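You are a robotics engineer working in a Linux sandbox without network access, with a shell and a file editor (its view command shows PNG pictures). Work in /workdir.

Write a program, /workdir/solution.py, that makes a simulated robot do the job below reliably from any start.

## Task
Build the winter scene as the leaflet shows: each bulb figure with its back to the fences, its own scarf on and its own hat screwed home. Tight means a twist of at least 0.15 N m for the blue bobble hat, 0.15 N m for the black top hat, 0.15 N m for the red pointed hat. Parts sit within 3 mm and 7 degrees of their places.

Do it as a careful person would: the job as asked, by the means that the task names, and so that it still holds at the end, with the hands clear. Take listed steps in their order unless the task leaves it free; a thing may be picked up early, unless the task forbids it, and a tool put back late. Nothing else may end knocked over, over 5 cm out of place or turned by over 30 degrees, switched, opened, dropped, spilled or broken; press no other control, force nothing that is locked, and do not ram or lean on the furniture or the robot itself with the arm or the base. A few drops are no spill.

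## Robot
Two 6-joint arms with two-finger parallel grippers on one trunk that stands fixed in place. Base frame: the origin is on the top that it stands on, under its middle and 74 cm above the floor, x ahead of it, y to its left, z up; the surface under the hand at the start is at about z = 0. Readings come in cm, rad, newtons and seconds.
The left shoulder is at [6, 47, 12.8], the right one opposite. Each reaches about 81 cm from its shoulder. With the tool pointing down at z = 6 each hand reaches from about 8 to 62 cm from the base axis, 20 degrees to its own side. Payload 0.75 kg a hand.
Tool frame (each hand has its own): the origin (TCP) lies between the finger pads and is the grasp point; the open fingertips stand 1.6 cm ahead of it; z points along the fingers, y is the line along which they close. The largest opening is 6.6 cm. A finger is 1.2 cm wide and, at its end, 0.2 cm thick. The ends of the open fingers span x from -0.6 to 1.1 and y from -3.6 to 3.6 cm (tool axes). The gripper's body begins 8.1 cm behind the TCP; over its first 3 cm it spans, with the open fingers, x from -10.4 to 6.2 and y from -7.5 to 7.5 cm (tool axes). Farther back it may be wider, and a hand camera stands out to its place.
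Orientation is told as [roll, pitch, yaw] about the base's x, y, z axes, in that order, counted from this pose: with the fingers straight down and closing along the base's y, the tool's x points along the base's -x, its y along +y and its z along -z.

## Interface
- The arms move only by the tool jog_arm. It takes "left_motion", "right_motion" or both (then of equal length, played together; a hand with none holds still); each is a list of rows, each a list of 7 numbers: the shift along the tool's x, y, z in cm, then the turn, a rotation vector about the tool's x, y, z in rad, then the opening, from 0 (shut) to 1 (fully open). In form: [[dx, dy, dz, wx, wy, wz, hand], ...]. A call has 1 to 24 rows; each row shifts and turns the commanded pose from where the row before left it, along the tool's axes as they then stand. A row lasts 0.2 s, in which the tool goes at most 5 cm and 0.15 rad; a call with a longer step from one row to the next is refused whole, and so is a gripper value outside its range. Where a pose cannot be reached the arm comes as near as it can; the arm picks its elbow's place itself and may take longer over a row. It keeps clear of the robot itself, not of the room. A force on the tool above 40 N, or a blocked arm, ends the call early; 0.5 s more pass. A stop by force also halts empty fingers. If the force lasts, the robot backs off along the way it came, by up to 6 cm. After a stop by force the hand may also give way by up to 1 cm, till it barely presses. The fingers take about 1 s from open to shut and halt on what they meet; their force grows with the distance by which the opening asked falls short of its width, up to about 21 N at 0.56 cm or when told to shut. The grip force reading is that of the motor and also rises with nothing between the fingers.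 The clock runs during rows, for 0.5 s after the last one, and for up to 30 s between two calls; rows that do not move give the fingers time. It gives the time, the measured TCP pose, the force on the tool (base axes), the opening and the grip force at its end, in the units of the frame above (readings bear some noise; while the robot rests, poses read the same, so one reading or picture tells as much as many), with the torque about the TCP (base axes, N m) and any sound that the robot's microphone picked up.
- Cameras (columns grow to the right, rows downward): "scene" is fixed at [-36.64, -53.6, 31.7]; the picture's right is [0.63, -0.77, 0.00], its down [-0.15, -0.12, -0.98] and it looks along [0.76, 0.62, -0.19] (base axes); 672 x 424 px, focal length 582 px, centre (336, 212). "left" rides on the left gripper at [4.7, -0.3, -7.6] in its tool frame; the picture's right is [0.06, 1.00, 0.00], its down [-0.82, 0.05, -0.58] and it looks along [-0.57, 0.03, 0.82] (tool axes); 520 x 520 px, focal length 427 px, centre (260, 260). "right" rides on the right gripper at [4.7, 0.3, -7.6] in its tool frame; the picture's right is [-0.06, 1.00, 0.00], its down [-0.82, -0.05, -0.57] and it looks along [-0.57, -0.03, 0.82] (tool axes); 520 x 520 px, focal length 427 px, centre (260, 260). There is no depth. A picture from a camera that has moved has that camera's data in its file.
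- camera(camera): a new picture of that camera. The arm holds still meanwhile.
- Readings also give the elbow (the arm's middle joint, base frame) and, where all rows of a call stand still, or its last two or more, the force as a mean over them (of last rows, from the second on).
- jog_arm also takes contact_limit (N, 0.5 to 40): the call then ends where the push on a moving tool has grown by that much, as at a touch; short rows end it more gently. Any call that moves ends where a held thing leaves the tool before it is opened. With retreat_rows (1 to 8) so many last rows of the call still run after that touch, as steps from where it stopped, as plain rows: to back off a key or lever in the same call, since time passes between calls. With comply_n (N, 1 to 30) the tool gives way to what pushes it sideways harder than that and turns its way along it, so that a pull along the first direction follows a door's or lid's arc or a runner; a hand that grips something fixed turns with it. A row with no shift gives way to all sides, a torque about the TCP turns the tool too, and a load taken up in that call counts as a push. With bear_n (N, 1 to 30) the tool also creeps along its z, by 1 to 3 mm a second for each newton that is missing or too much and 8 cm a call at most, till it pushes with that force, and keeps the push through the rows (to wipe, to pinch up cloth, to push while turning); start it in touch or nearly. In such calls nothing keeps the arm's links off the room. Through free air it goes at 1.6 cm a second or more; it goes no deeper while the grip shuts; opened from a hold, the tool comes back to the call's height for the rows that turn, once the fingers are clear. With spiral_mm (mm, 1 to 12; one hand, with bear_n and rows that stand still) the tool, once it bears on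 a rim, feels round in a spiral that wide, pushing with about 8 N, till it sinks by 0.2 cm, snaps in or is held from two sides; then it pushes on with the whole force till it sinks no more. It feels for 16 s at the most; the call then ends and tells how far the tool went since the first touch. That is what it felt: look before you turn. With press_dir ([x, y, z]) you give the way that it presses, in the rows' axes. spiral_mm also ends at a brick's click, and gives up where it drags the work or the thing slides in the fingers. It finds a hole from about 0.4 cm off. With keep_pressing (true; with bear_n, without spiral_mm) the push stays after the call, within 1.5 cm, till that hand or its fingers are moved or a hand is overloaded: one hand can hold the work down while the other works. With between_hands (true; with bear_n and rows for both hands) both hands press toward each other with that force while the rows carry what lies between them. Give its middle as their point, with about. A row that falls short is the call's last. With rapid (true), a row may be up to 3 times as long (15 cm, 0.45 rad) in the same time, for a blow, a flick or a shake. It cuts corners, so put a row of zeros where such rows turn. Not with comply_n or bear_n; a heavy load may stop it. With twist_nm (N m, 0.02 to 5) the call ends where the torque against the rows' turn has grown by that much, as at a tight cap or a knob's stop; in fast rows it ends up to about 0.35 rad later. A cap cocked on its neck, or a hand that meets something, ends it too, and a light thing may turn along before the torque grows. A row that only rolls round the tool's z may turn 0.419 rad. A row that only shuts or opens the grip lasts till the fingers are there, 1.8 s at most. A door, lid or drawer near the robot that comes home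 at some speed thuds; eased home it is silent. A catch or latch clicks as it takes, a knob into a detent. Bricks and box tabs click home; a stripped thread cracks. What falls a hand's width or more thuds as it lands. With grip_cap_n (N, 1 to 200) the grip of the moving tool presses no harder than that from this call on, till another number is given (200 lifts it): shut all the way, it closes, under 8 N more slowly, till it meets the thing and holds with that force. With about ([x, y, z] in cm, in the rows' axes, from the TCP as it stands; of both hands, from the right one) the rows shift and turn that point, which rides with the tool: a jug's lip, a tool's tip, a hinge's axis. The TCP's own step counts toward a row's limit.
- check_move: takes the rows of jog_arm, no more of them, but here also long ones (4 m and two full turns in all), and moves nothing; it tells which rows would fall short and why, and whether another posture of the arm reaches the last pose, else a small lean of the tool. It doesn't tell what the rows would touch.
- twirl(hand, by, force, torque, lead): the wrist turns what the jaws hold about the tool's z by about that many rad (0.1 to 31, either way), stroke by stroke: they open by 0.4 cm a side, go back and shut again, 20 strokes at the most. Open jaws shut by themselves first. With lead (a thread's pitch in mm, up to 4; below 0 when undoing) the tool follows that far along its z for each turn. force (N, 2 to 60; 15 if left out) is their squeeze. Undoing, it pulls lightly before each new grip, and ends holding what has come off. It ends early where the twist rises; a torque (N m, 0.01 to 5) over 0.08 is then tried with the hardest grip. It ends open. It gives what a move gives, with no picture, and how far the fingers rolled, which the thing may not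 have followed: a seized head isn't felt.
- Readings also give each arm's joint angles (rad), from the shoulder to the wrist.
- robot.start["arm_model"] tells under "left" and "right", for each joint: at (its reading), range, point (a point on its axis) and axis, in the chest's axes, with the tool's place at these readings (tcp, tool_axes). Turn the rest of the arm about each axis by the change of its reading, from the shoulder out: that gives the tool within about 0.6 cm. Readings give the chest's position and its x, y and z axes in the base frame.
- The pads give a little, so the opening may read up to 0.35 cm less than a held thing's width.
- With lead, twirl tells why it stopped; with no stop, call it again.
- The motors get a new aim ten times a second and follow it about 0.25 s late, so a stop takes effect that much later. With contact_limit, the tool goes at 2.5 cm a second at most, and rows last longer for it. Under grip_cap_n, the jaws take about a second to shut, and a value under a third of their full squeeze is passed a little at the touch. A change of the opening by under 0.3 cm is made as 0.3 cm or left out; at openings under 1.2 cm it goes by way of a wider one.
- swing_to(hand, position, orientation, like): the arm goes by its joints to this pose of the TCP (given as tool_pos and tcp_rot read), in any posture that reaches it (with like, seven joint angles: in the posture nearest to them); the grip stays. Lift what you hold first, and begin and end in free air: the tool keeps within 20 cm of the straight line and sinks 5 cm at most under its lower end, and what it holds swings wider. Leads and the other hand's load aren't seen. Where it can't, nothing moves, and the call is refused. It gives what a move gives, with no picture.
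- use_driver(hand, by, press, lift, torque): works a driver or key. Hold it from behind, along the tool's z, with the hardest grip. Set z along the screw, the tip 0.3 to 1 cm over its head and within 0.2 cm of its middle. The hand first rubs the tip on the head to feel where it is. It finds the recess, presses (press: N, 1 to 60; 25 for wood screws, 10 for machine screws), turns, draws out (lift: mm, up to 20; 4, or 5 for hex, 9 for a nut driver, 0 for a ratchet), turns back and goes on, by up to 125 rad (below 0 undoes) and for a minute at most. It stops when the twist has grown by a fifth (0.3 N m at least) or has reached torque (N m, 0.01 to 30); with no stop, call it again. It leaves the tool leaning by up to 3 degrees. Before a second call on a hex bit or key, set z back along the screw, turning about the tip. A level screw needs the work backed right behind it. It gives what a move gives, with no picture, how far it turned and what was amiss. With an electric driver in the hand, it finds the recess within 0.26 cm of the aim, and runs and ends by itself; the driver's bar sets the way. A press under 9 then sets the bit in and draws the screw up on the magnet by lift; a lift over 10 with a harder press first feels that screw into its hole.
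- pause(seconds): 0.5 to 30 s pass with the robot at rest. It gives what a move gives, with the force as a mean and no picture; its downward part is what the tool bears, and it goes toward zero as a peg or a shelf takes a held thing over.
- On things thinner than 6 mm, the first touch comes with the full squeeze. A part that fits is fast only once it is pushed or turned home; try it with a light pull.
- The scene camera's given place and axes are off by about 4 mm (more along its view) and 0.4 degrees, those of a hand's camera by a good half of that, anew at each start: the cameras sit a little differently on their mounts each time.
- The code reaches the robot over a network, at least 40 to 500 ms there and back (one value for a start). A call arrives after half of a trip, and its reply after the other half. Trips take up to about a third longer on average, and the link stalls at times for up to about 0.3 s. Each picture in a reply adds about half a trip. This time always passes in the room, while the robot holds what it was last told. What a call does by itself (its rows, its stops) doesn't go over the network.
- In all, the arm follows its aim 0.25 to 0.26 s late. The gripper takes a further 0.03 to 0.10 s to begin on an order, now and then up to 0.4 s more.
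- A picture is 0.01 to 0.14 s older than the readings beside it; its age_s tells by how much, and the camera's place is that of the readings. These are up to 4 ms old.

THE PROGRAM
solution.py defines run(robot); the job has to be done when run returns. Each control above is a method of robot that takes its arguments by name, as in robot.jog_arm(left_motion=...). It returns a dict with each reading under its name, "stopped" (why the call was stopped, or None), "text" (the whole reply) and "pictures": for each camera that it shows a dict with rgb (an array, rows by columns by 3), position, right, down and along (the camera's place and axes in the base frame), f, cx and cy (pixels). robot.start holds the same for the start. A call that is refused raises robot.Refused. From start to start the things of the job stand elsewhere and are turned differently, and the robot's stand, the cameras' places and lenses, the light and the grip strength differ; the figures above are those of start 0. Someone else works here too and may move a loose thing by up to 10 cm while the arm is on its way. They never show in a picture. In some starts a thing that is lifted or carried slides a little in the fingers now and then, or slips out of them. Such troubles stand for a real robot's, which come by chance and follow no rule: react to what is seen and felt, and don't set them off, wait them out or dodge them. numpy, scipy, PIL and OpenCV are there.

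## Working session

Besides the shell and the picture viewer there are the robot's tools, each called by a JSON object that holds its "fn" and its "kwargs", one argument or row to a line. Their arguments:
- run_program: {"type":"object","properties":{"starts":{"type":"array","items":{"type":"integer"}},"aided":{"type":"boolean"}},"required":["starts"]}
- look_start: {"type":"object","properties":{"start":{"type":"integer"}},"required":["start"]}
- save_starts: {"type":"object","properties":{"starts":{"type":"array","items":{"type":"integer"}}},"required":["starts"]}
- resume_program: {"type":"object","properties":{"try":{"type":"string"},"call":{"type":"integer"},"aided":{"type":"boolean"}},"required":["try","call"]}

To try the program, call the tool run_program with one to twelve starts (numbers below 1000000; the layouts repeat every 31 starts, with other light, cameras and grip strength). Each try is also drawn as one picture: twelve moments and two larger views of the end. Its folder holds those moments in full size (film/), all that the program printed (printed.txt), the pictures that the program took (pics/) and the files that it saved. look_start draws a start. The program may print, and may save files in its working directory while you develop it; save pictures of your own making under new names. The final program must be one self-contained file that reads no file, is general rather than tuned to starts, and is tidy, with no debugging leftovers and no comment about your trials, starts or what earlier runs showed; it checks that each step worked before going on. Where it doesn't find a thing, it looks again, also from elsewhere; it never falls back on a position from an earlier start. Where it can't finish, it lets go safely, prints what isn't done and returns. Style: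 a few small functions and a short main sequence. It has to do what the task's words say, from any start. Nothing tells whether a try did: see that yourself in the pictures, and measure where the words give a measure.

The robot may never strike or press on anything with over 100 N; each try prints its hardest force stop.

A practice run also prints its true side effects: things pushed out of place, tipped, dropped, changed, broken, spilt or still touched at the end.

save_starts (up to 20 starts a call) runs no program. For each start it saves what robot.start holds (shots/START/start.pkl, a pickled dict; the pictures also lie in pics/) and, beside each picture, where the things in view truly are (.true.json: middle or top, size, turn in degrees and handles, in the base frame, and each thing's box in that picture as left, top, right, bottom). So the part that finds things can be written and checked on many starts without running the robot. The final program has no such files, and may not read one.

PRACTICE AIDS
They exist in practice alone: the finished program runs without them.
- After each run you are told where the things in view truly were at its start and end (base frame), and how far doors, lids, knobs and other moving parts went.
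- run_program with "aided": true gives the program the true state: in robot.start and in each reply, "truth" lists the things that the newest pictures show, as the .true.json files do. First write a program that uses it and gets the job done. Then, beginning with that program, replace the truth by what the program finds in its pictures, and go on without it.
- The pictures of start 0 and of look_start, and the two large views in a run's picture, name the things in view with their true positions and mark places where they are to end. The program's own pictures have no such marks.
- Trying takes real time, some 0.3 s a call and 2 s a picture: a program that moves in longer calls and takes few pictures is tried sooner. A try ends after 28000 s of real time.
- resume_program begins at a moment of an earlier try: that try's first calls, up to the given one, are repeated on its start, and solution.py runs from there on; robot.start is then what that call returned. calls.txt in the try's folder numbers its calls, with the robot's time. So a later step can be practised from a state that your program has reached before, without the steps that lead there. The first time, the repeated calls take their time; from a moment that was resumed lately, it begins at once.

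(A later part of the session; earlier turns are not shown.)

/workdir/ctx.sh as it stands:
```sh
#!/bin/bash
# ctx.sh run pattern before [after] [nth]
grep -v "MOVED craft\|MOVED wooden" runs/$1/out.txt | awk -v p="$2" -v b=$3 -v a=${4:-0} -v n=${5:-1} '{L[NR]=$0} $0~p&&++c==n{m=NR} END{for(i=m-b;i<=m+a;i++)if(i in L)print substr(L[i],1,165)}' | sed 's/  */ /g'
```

```bash
cd /workdir && cat src/j_plan.py; ./ctx.sh 096_start236 "slipped out" 6 40 | cut -c1-170
```

```text
# ---------------------------------------------------------------- planning

MEETINGS = np.array([pose(R, (x, 0, 29)) for x in (27, 35) for R in Rotation.random(900, random_state=0).as_matrix()])
SPARE = 1.3  # a move that costs this much less than the limit is a safe one


@dataclass
class Move:
    """One hand takes a thing and brings it somewhere."""
    arm: Arm
    grip: np.ndarray  # the thing's pose in the tool's frame
    start: np.ndarray = None
    end: np.ndarray = None
    last: bool = False


def grips_of(thing, firm):
    """The grips in which the shut fingers touch the thing only where they pinch it, and a cost for each."""
    grips, costs = [], []
    pinches = [pinch for pinch in thing.pinches if pinch.firm == firm]
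    for (rank, pinch), pitch in itertools.product(enumerate(pinches), np.arange(-140, 141, 10) * DEG):
        fingers = hand_pieces(inv(pinch.grip(0, pitch)), pinch.width + 0.4)
        if gap_between(fingers, [(thing.shape, np.eye(4))], 1) > 0:
            for turn in ANY_TURN if thing.shape.marks else (0,):
                grips.append(pinch.grip(turn * DEG, pitch))
                costs.append(abs(pitch) + 0.3 * rank)
    return np.array(grips), np.array(costs)


def rise_for(thing):
    """How far above its place a thing is held before it goes in."""
    return thing.depth + (1.8 if thing.snug else 1.0)


def lift_for(thing):
    """How far a thing is lifted straight up from where it rests: from a figure, till it is clear of it."""
    return max(2.6, rise_for(thing) if thing.pose[2, 3] > 5 else 0)


class Holds:
    """The ways for an arm to hold a thing, in each of some grips, at any of some poses.

    For each it has three postures: at the pose, risen above it, and with the fingers drawn off.
    """

    def __init__(self, arm, thing, poses, grips, rise, obstacles, ease=1.0):
        self.arm, self.thing, self.poses, self.grips, self.obstacles, self.ease = arm, thing, poses, grips, obstacles, ease
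        T = np.array(poses)[:, None] @ np.linalg.inv(grips)
        spans = [carry(grip, thing.shape.points) for grip in grips]
        back = np.array([shift(z=span[np.abs(span[:, 0]) < 2, 2].min(initial=0) - 2.4) for span in spans])
        leaning = arm.chain.solve(np.array([T @ back @ pose(rot_y(lean)) for lean in (0, 0.2, -0.2)]))
        first_easy = np.minimum(arm.chain.slack(leaning), 0.1).argmax(0)
        off = np.take_along_axis(leaning, first_easy[None, ..., None], 0)[0]
        self.postures = np.stack([arm.chain.solve(T), arm.chain.solve(shift(z=rise) @ T), off], -2)
        slack = arm.chain.slack(self.postures).min(-1)
        bend = self.postures[..., 2].min(-1) - arm.chain.crook
        strains = (0.6 * np.arccos(np.clip(-T[..., 2, 2], -1, 1)) ** 2 + 4 * np.maximum(0.4 - slack, 0) ** 2
                   + 12 * np.maximum(0.65 - bend, 0) ** 2 + 50 * ease * np.maximum(0.53 - bend, 0) ** 2)
        easy = (slack > 0.025 + 0.035 * ease) & (np.ptp(self.postures, axis=-2).max(-1) < 0.9)
        self.strains, self.known = np.where(easy, strains, np.inf), {}

    def crowding(self, p, g, also=()):
        """A cost for how near the open hand comes to other things; infinite if it would touch."""
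        at, _, off = self.postures[p, g]
        cost, obstacles = 0, [*self.obstacles, *also]
        for q in (at, (at + off) / 2, off):
            hand, *fingers, upper, fore = self.arm.pieces(q, self.thing.jaws_for(self.grips[g], self.poses[p]))[:5]
            tips = gap_between(fingers, obstacles, min(1.2, lowest(fingers) + 0.1))
            body = gap_between([hand, upper, fore], obstacles, min(lowest([hand]), gap_between([hand], [self.arm.foot], 3.7) - 0.7))
            if tips < 0.25 * self.ease - 0.1 or body < 0.5 * self.ease + 0.15:
                return np.inf
            cost = max(cost, (1.2 - tips) ** 2 + 0.2 * (3 - body) ** 2)
        return cost

    def best(self, g=0):
        """For a grip: the least cost, and the index of the pose that has it."""
        if g not in self.known:
            self.known[g] = (np.inf, 0)
            for p in np.argsort(self.strains[:, g]):
                if not self.strains[p, g] < self.known[g][0] - 0.05:
                    break
                self.known[g] = min(self.known[g], (self.strains[p, g] + self.crowding(p, g), p))
        return self.known[g]

    def pose_for(self, g):
        return self.poses[self.best(g)[1]]


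def postures_for(arm, thing, T, grip, rise=0.0):
    """The arm's postures that hold the thing at a pose, risen above it, and with the fingers drawn off."""
    return Holds(arm, thing, [T], [grip], rise, []).postures[0, 0]


def upright_at(spot):
    return [pose(rot_z(turn * DEG), (*spot[:2], 0)) for turn in ANY_TURN]


def rests(scene, thing, lying, count=12):
    """Ways to set the thing down on bare table within easy reach of one arm or both, each a list of poses."""
    radius = 1 + (thing.shape.radius if lying else length(thing.shape.half[:2]))
    free = scene.ground.free_spots(radius)
    free = free[np.min([shape.distance(carry(inv(T), free + UP)) for shape, T in scene.around(thing)], 0) > radius]
    far = np.array([np.abs(length((free - arm.chain.shoulder)[:, :2]) - 42) for arm in scene.arms])
    costs = np.array([far.min(0) + 0.15 * length(free - thing.middle), far.max(0)]) + np.maximum(18 - free[:, 0], 0)
    for k in range(count if len(free) else 0):
        spot = free[costs[k % 2].argmin()]
        costs += 100 * (length(free - spot) < 6)
        for way in range(0, 360, 60) if lying and thing.tilts else ():
            yield [shift(*spot) @ T for T in resting(thing.shape, thing.tilts[-1:], (way,), (90, 270))]
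        if not lying:
            yield upright_at(spot)


class Planner:
    """Finds ways to bring a thing to its place, where needed by way of the table or from hand to hand."""

    def __init__(self, scene, thing, ease, firm=True):
        self.scene, self.thing, self.ease, self.obstacles = scene, thing, ease, scene.around(thing)
        self.grips, self.costs = grips_of(thing, firm)
        variety = 0.4 * max(thing.troubles - 1, 0)  # after repeated trouble, other grips get a chance
        self.costs += np.random.default_rng(thing.troubles).normal(0, variety, len(self.costs))
        self.lying, start = lean(thing.pose) > 45 * DEG, thing.pose
        if self.lying and thing.shape is not FENCE:  # a round thing's roll is counted from the top
            start = start @ pose(rot_z(np.arctan2(start[2, 1], start[2, 0])))
        self.takes, self.puts = self.holds(thing.alike(start), lift_for(thing)), self.holds(thing.places(), rise_for(thing))

    def holds(self, poses, rise=2.6):
        return [Holds(arm, self.thing, poses, self.grips, rise, self.obstacles, self.ease) for arm in self.scene.arms]

    def move(self, takes, puts, limit):
        """The cheapest move of one hand that costs less than the limit, or None."""
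        best = None
        for take, put in zip(takes, puts):
            least = self.costs + take.strains.min(0) + put.strains.min(0)
            for g in np.argsort(least):
                if not least[g] < limit - 0.1:
                    break
                cost = self.costs[g] + take.best(g)[0]
                if cost < limit and cost + put.best(g)[0] < limit:
                    limit = cost + put.best(g)[0]
                    best = Move(take.arm, self.grips[g], take.pose_for(g), put.pose_for(g), puts is self.puts)
        return best

    def direct(self, limit):
        face_unknown = self.thing.shape.marks and self.lying
        move = None if face_unknown else self.move(self.takes, self.puts, limit)
        return move and [move]

    def goes_on(self, rest, limit):
        """Whether the thing can be taken from this pose to its place or, if it lies, at least be stood up."""
        takes = self.holds(self.thing.alike(rest))
        if lean(rest) > 45 * DEG and self.thing.stands and self.move(takes, self.holds(upright_at(rest[:2, 3])), limit):
            return True
        return bool(self.move(takes, self.puts, limit))

    def by_table(self, limit, lying=False, onward=None):
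        """A move that sets the thing down where it can be taken anew, in the grips of this planner or of the onward one."""
        for ends in rests(self.scene, self.thing, lying) if (self.lying if lying else self.thing.stands) else ():
            move = self.move(self.takes, self.holds(ends), limit)
            if move and (onward or self).goes_on(move.end, limit - SPARE * lying):
                return [move]
        return None

    def meeting(self, giver, first, second):
        """A pose in the air at which the thing can go from this arm's grip to the other's, as each of them has it."""
        thing, taker = self.thing, self.scene.other(giver)
        for grip in thing.alike(second)[::1 + len(thing.fits) // 10]:
            if gap_between(*(hand_pieces(inv(g), thing.jaws_for(g, MEETINGS[0])) for g in (first, grip)), 0.9) < 0.9:
                continue
            give, take = (Holds(arm, thing, MEETINGS, [g], 0, self.obstacles) for arm, g in ((giver, first), (taker, grip)))
            strains = (give.strains + take.strains)[:, 0]
            for p in np.argsort(strains)[:6]:
                if strains[p] + sum(a.crowding(p, 0, b.arm.pieces(b.postures[p, 0, 0], 2)[:5])
                                    for a, b in ((give, take), (take, give))) < 6:
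                    return MEETINGS[p], MEETINGS[p] @ inv(grip) @ second
        return None

    def ends(self, all_holds):
        """Each way to take the thing or to put it in, as a move that stays where it is, with its cost."""
        last = all_holds is self.puts
        for holds, (g, grip) in itertools.product(all_holds, enumerate(self.grips)):
            yield holds.best(g)[0] + last * self.costs[g], Move(holds.arm, grip, holds.pose_for(g), holds.pose_for(g), last)

    def linked(self, moves):
        """Lets each of the moves end where the next one can take over; returns whether that is possible."""
        for give, take in itertools.pairwise(moves):
            meeting = self.meeting(give.arm, give.grip, take.grip)
            if not meeting:
                return False
            give.end, take.start = meeting
        return True

    def by_hand(self, limit, onward=None):
        """Moves between which the thing goes to the other hand and, if need be, back; the later ones in the onward grips."""
        onward = onward or self
        pairs = () if self.thing.stands else itertools.product(self.ends(self.takes), onward.ends(onward.puts))
        options = sorted(((a + b, first, last) for (a, first), (b, last) in pairs if a + b < limit), key=lambda option: option[0])
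        across = [[first, last] for _, first, last in options if first.arm is not last.arm]
        there_and_back = ([first, Move(self.scene.other(first.arm), grip), last]
                          for _, first, last in options if first.arm is last.arm for grip in onward.grips[np.argsort(onward.costs)])
        return next(filter(self.linked, [*across, *itertools.islice(there_and_back, 1500)]), None)


def plan_moves(scene, thing):
    """The next moves on the thing's way to its place: easy ones if there are any, unless they have long led nowhere."""
    for ease, limit in ((1, 5), (0.2, 7.5))[thing.tries > 5:]:
        planner = Planner(scene, thing, ease)
        moves = (planner.direct(limit - SPARE) or planner.by_table(limit - SPARE) or planner.direct(limit) or planner.by_table(limit)
                 or planner.by_hand(limit + 2) or planner.by_table(limit, lying=True))
        if not (moves or thing.pinches[-1].firm):
            makeshift = Planner(scene, thing, ease, False)
            moves = (makeshift.by_table(limit, False, planner) or makeshift.by_hand(limit + 2, planner)
                     or makeshift.by_table(limit, True, planner))
        if moves:
            return moves
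    raise Trouble(f"there is no way to bring the {thing.name} to its place")


def plaque_slack(scene, T):
    """With the plaque at this pose: how easily the hats and fences are reached from straight above."""
    spots = [carry(T, (*pocket, 13.3)) for pocket in PLAQUE.POCKETS] + [carry(T, (x, 5, z)) for x in (-4.7, 4.7) for z in (7, 10)]
    slacks = []
    for arm in scene.arms:
        tools = [pose(hand_axes(np.arctan2(*(spot - arm.chain.shoulder)[1::-1])), spot) for spot in spots]
        slacks.append(arm.chain.slack(arm.chain.solve(np.array(tools))))
    return np.max(slacks, 0).min()


def better_plaque_pose(scene):
    """A free pose near the plaque's own at which the arms reach it well, or None if it lies well enough."""
    def cost(T):
        step = step_between(scene.plaque.pose, T)
        return 0.004 * length(step[3:]) + 0.06 * length(step[:3]) - min(plaque_slack(scene, T), 0.12)

    if plaque_slack(scene, scene.plaque.pose) > 0.085:
        return None
    others = scene.around(scene.plaque)
    steps = [(x, y, turn) for x, y, turn in grid(np.arange(-4, 4.1, 0.5), np.arange(-4, 4.1, 0.5), (-18, -9, 0, 9, 18))
             if np.hypot(x, y) < 4.05]
    for T in sorted((scene.plaque.pose @ pose(rot_z(turn * DEG), (x, y, 0)) for x, y, turn in steps), key=cost):
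        if cost(T) > cost(scene.plaque.pose) - 0.01:
            break
        way = step_between(scene.plaque.pose, T)
        gaps = [gap_between([(PLAQUE, nudged(scene.plaque.pose, share * way))], others, 1) for share in (0, 0.5, 1)]
        if min(gaps[1:]) >= min(gaps[0], 0.9):
            return T
    return None
 2670 == right tree 1 cpu221 real1669 mem417 call1178
 2681 near [222, 223] m1.08(l0.45 s0.64 n181) Terr[-0.05 -0.08 -0.05] tilt 0/0 
 2681 plan left p0 @[0. 0. 7.7] in
 2689 last 224 m0.79(l0.35 s0.70 n94) [0.03 0.06 0.01] Terr[-0.02 -0.02 -0.04] tilt 0/0
 2695 grasp left 2.26 [-0.04 0. 0.1 ]
 2714 !! stopped in row 4 (left hand): the held thing left the tool; [] [(array([-0.15, -0.18, 1.92, 0.06, 1.42, -0.2 ]), array([36., 50., 18.]), array([-0.1, 
Trying again: the right tree has slipped out of the fingers.
 2718 review
 2742 near bobble hat [227, 228, 229, 230] m1.14(l0.55 s0.59 n182) Terr[-0.06 -0.17 -0.09] tilt 0/0 | d[-0.16 -0.01 -0.05] t0.0 y-0.0
 2742 near top hat [227, 228, 229, 230] m1.05(l0.38 s0.67 n222) Terr[-0. -0.06 -0.05] tilt 0/0 | d[ 0.1 0.04 -0.05] t0.0 y2.3
 2742 near pointed hat [227, 228, 229, 230] m1.36(l0.59 s0.78 n305) Terr[ 0.04 -0.05 -0.11] tilt 0/0 | d[ 0.03 -0.09 -0.08] t0.0 y-0.0
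 2742 near left fence [227, 228, 229, 230] m0.78(l0.15 s0.63 n415) Terr[ 0.01 -0. 0.18] tilt 0/0 yaw0 | d[-0.13 -0.02 0.16] t0.0 y0.0
 2742 near right fence [227, 228, 229, 230] m0.88(l0.19 s0.69 n760) Terr[ 0.02 -0.02 0.11] tilt 0/0 yaw0 | d[-0.09 -0.06 0.09] t0.5 y0.1
 2742 near left tree [227, 228, 229, 230] m1.23(l0.48 s0.75 n218) Terr[-0.04 -0.02 0.01] tilt 0/0 | d[ 0.11 0.07 -0.01] t0.0 y5.2
 2742 == right tree 2 cpu238 real1714 mem417 call1209
 2789 find right tree [231, 232, 233, 234, 235, 236, 237, 238] m1.08(l0.45 s0.63 n456) Terr[-0.03 -0.14 0.02] tilt 100/101
 2801 near [239, 240] m1.06(l0.42 s0.65 n220) Terr[-0.05 -0.09 -0.01] tilt 101/101 
Trying again: there is no way to bring the right tree to its place.
 2823 review
 2846 near bobble hat [243, 244, 245, 246] m1.18(l0.55 s0.63 n188) Terr[-0.03 -0.12 -0.04] tilt 0/0 | d[-0.1 -0.09 0.01] t0.0 y1.9
 2846 near top hat [243, 244, 245, 246] m1.05(l0.39 s0.66 n217) Terr[ 0.02 -0.07 -0.04] tilt 0/0 | d[ 0.12 0.05 -0.03] t0.0 y-0.4
 2846 near pointed hat [243, 244, 245, 246] m1.38(l0.61 s0.78 n304) Terr[ 0.06 -0.05 -0.1 ] tilt 0/0 | d[ 0.04 -0.09 -0.06] t0.0 y-0.0
 2846 near left fence [243, 244, 245, 246] m0.78(l0.13 s0.65 n424) Terr[ 0.02 -0.01 0.16] tilt 0/0 yaw-0 | d[-0.14 -0.03 0.14] t0.0 y-0.1
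 2846 near right fence [243, 244, 245, 246] m0.87(l0.19 s0.68 n741) Terr[ 0.03 -0.03 0.11] tilt 0/0 yaw0 | d[-0.08 -0.04 0.09] t0.0 y0.2
 2846 near left tree [243, 244, 245, 246] m1.24(l0.48 s0.76 n225) Terr[-0.03 -0.02 0. ] tilt 0/0 | d[ 0.12 0.08 -0.02] t0.0 y0.7
 2846 == right tree 3 cpu262 real1770 mem417 call1245
 2868 near [247, 248] m1.09(l0.41 s0.68 n232) Terr[-0.04 -0.1 0.01] tilt 101/101 
Trying again: there is no way to bring the right tree to its place.
 2889 review
 2913 near bobble hat [251, 252, 253, 254] m1.16(l0.54 s0.62 n188) Terr[-0.06 -0.13 -0.06] tilt 0/0 | d[-0.12 -0.03 -0.02] t0.0 y-0.0
 2913 near top hat [251, 252, 253, 254] m1.06(l0.40 s0.66 n220) Terr[-0.01 -0.07 -0.05] tilt 0/0 | d[ 0.1 0.03 -0.04] t0.0 y2.0
 2913 near pointed hat [251, 252, 253, 254] m1.37(l0.60 s0.77 n302) Terr[ 0.04 -0.04 -0.11] tilt 0/0 | d[ 0.02 -0.09 -0.07] t0.0 y-1.3
 2913 near left fence [251, 252, 253, 254] m0.83(l0.19 s0.63 n414) Terr[ 0. -0.02 0.17] tilt 0/0 yaw0 | d[-0.14 -0.01 0.15] t0.0 y0.1
 2913 near right fence [251, 252, 253, 254] m0.92(l0.24 s0.69 n757) Terr[ 0. -0.02 0.11] tilt 0/0 yaw0 | d[-0.08 -0.02 0.08] t0.0 y0.1
 2913 near left tree [251, 252, 253, 254] m1.20(l0.47 s0.73 n214) Terr[-0.05 -0.03 0.02] tilt 0/0 | d[ 0.12 0.06 -0.01] t0.0 y0.0
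 2913 == right tree 4 cpu283 real1810 mem417 call1264
 2935 near [255, 256] m1.07(l0.43 s0.65 n220) Terr[-0.06 -0.09 -0.01] tilt 101/101 
Trying again: there is no way to bring the right tree to its place.
 2956 review
 2979 near bobble hat [259, 260, 261, 262] m1.21(l0.55 s0.66 n214) Terr[-0.05 -0.16 -0.08] tilt 0/0 | d[-0.15 -0.03 -0.04] t0.0 y-0.0
 2979 near top hat [259, 260, 261, 262] m1.06(l0.41 s0.65 n216) Terr[-0. -0.06 -0.04] tilt 0/0 | d[ 0.1 0.03 -0.04] t0.0 y1.6
 2979 near pointed hat [259, 260, 261, 262] m1.36(l0.60 s0.77 n300) Terr[ 0.05 -0.06 -0.11] tilt 0/0 | d[ 0.04 -0.1 -0.08] t0.0 y-0.0
 2979 near left fence [259, 260, 261, 262] m0.81(l0.15 s0.66 n428) Terr[ 0.01 -0.03 0.15] tilt 0/0 yaw-0 | d[-0.15 -0.03 0.13] t0.0 y-0.1
 2979 near right fence [259, 260, 261, 262] m0.94(l0.24 s0.70 n773) Terr[ 0.03 -0.02 0.1 ] tilt 0/0 yaw0 | d[-0.07 -0.04 0.08] t0.0 y0.2
 2979 near left tree [259, 260, 261, 262] m1.24(l0.48 s0.76 n224) Terr[-0.04 -0.04 0. ] tilt 0/0 | d[ 0.14 0.06 -0.02] t0.0 y-1.4
 2979 == right tree 5 cpu304 real1849 mem417 call1283
 3001 near [263, 264] m1.08(l0.42 s0.66 n227) Terr[-0.05 -0.11 -0.03] tilt 101/101 
```

```bash
cd /workdir && cat _p1.py; cat ed.py; cat rl.py | head -60; ./ctx.sh 096_start240 "slipped out" 0 60 | grep -E "fence|Trying" | cut -c1-150 | head -30
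```

```text
from dev import *
seed=int(sys.argv[2]) if len(sys.argv)>2 else 0
for n in eval(sys.argv[1]):
    sc=truth_scene(n,seed);out=[];t0=time.time()
    s0=plaque_slack(sc,sc.plaque.pose);T=better_plaque_pose(sc)
    if T is not None:out.append('plaque %.2f>%.2f by %s %.0f'%(s0,plaque_slack(sc,T),(T-sc.plaque.pose)[:2,3].round(1),wrap(heading(T)-heading(sc.plaque.pose))/DEG));sc.plaque.pose=T
    elif s0<.085:out.append('PLAQUE STUCK %.2f'%s0)
    for step in sc.steps:
        for th in step*2:
            if th.placed:continue
            if th.pose is None:th.pose=th.places()[0];th.placed=True;continue
            s=''
            try:
                for k in range(4):
                    t=time.time();M=plan_moves(sc,th)
                    for m in M:
                        th.pose=m.end;p=carry(inv(m.grip),PAD*UP)
                        s+=' %s%.0f'%(m.arm.side[0],180-lean(m.grip)/DEG)+('@%.1f,%.1f'%(p[0],p[2]) if length(p-th.pinches[0].point)>.1 else '')+('' if m.last else '>%s%s'%('L'*int(lean(m.end)>1),m.end[:3,3].round()))
                    s+=' (%.0fs)'%(time.time()-t) if time.time()-t>3 else ''
                    if m.last:b=postures_for(m.arm,th,m.end,m.grip,rise_for(th))[:2,2].min();s+=' BEND%.2f'%b if b<.7 else ''
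                    if m.last:th.pose=th.pose@shift(z=-th.thread);th.placed=True;break
                if k or len(M)>1 or 'BEND' in s:out.append(th.name+s)
            except Trouble as e:out.append(th.name+s+' FAIL(%.0fs)'%(time.time()-t))
    print(n,' | '.join(out),'%.0fs'%(time.time()-t0),flush=True)
import re
def sub(f,a,b,n=1):
    s=open(f).read();assert s.count(a)>=1,(f,a);assert n==0 or s.count(a)==n,(f,a,s.count(a));open(f,'w').write(s.replace(a,b))
from dev import *
def pickles(p):
    f=open(p,'rb');L=[]
    while True:
        try:L.append(pickle.load(f))
        except EOFError:return L
class Run:
    def __init__(s,name):
        s.d=d='/workdir/runs/'+name;s.start=pickle.load(open(d+'/start.pkl','rb'));s.log=pickles(d+'/log.pkl');s.c=c=pickle.load(open(d+'/cal.pkl','rb'));s.sc=sc=Scene(Fake(s.start))
        for a in sc.arms:a.assume(c[a.side]);a.table_colour=c[a.side+'_col']
        F=c['furniture'];sc.furniture=list(zip((FIGURE_BOARD,HAT_BOARD,LEAFLET,WALLS),[*F[:3],shift(*(F[0]+F[1])[:3,3]/2)]));sc.ground=Ground.__new__(Ground);sc.ground.room=c['room'];s.by={t.name:t for t in(sc.plaque,*sc.things)};s.G=c['G']
    def at(s,i):
        l=s.log[i];sc=s.sc;sc.link.reply=dict(l['read'],stopped=None,text='')
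        for n,(T,p) in l['things'].items():s.by[n].pose,s.by[n].placed=T,p
        for a in sc.arms:a.load,a.grip=(s.by[l['loads'][a.side][0]],l['loads'][a.side][1]) if a.side in l['loads'] else(None,None)
        return l
    def view(s,i):
        l=s.at(i);a=s.sc.arms[l['side']=='right'];a.picture=lambda:View(a,dict(l['pic'],rgb=cv2.imdecode(l['png'],1)));return s.sc.picture(a)
    def truth(s,i,w):return [(carry(s.G,t['centre']).round(2),round(t['yaw']+heading(s.G)/DEG),t['tilt']) for t in s.log[i]['truth'] or [] if w in t['name']]
    def im(s,i,names=(),pieces=()):
        v=s.view(i);P=[(s.by[n].shape,s.by[n].pose) for n in names if s.by[n].pose is not None]+list(pieces)+[(a.load.shape,a.tool@a.grip) for a in s.sc.arms if a.load]
        im=draw(v,P);cv2.putText(im,str(i),(4,20),0,.7,(0,0,255),2);return im
def sheet(ims,name,cols=3,size=400):
    ims=[cv2.resize(i,(size,size),interpolation=cv2.INTER_AREA) for i in ims];ims+=[0*ims[0]]*(-len(ims)%cols)
    cv2.imwrite('/workdir/v/'+name+'.png',np.vstack([np.hstack(ims[k:k+cols]) for k in range(0,len(ims),cols)]))
Trying again: the left fence has slipped out of the fingers.
 2163 == right fence 1 cpu174 real1365 mem417 call943
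 2176 find right fence [185, 186] m0.43(l0.09 s0.34 n224) Terr[-0.1 0.05 0.49] tilt 9/0 yaw5
 2246 sinktrace True fence bend 0.93 0.05,0.00,-0.02 0.08,-0.02,-0.17 0.01,-0.02,-0.43 0.07,0.00,-0.50
 2259 == right fence 2 cpu184 real1430 mem417 call987
 2270 find right fence [192, 193] m0.90(l0.19 s0.71 n433) Terr[-0.03 -0.03 0.12] tilt 0/0 yaw-1
 2270 == left fence 2 cpu189 real1447 mem417 call992
 2317 find left fence [194, 195, 196, 197, 198, 199, 200, 201] m0.11(l-0.05 s0.17 n145) Terr[-7.84 22.1 -0.28] tilt 0/0 yaw72
 2430 find left fence 20 m0.67(l0.06 s0.61 n892) Terr[ 0.46 -1.1 -0.12] tilt 86/95
 2447 find left fence [222, 223] m0.86(l0.18 s0.67 n475) Terr[ 0.31 -0.14 -0.03] tilt 95/95
Trying again: there is no way to bring the left fence to its place.
 2491 near right fence [226, 227, 228, 229] m0.88(l0.21 s0.67 n558) Terr[-0.05 0. 0.13] tilt 0/0 yaw-1 | d[0.05 0.01 0.11] t0.0 y0.6
 2491 == left fence 3 cpu221 real1586 mem417 call1073
 2507 find left fence [230, 231] m0.31(l0.04 s0.27 n193) Terr[-0.09 -1.41 -0. ] tilt 93/95
Trying again: there is no way to bring the left fence to its place.
 2552 near right fence [234, 235, 236, 237] m0.86(l0.21 s0.65 n536) Terr[-0.03 0.01 0.11] tilt 0/0 yaw-0 | d[ 0.05 -0.01 0.09] t0.0 y0.7
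 2552 == left fence 4 cpu239 real1638 mem417 call1091
 2568 find left fence [238, 239] m0.88(l0.20 s0.68 n493) Terr[ 0.32 -0.15 -0.03] tilt 95/95
Trying again: there is no way to bring the left fence to its place.
 2612 near right fence [242, 243, 244, 245] m0.86(l0.18 s0.68 n562) Terr[-0.04 -0.02 0.12] tilt 0/0 yaw-1 | d[0.02 0. 0.1 ] t0.0 y0.6
 2612 == left fence 5 cpu254 real1673 mem417 call1109
 2627 find left fence [246, 247] m0.40(l0.07 s0.33 n231) Terr[-0.17 -1.27 -0.2 ] tilt 89/95
Trying again: there is no way to bring the left fence to its place.
 2671 near right fence [250, 251, 252, 253] m0.87(l0.21 s0.67 n549) Terr[-0.04 0.04 0.08] tilt 0/0 yaw-1 | d[ 0.08 -0.01 0.06] t0.0 y0.6
 2671 == left fence 6 cpu270 real1709 mem417 call1127
 2687 find left fence [254, 255] m0.47(l0.11 s0.36 n252) Terr[ 0.41 -1.43 0.25] tilt 87/95
```

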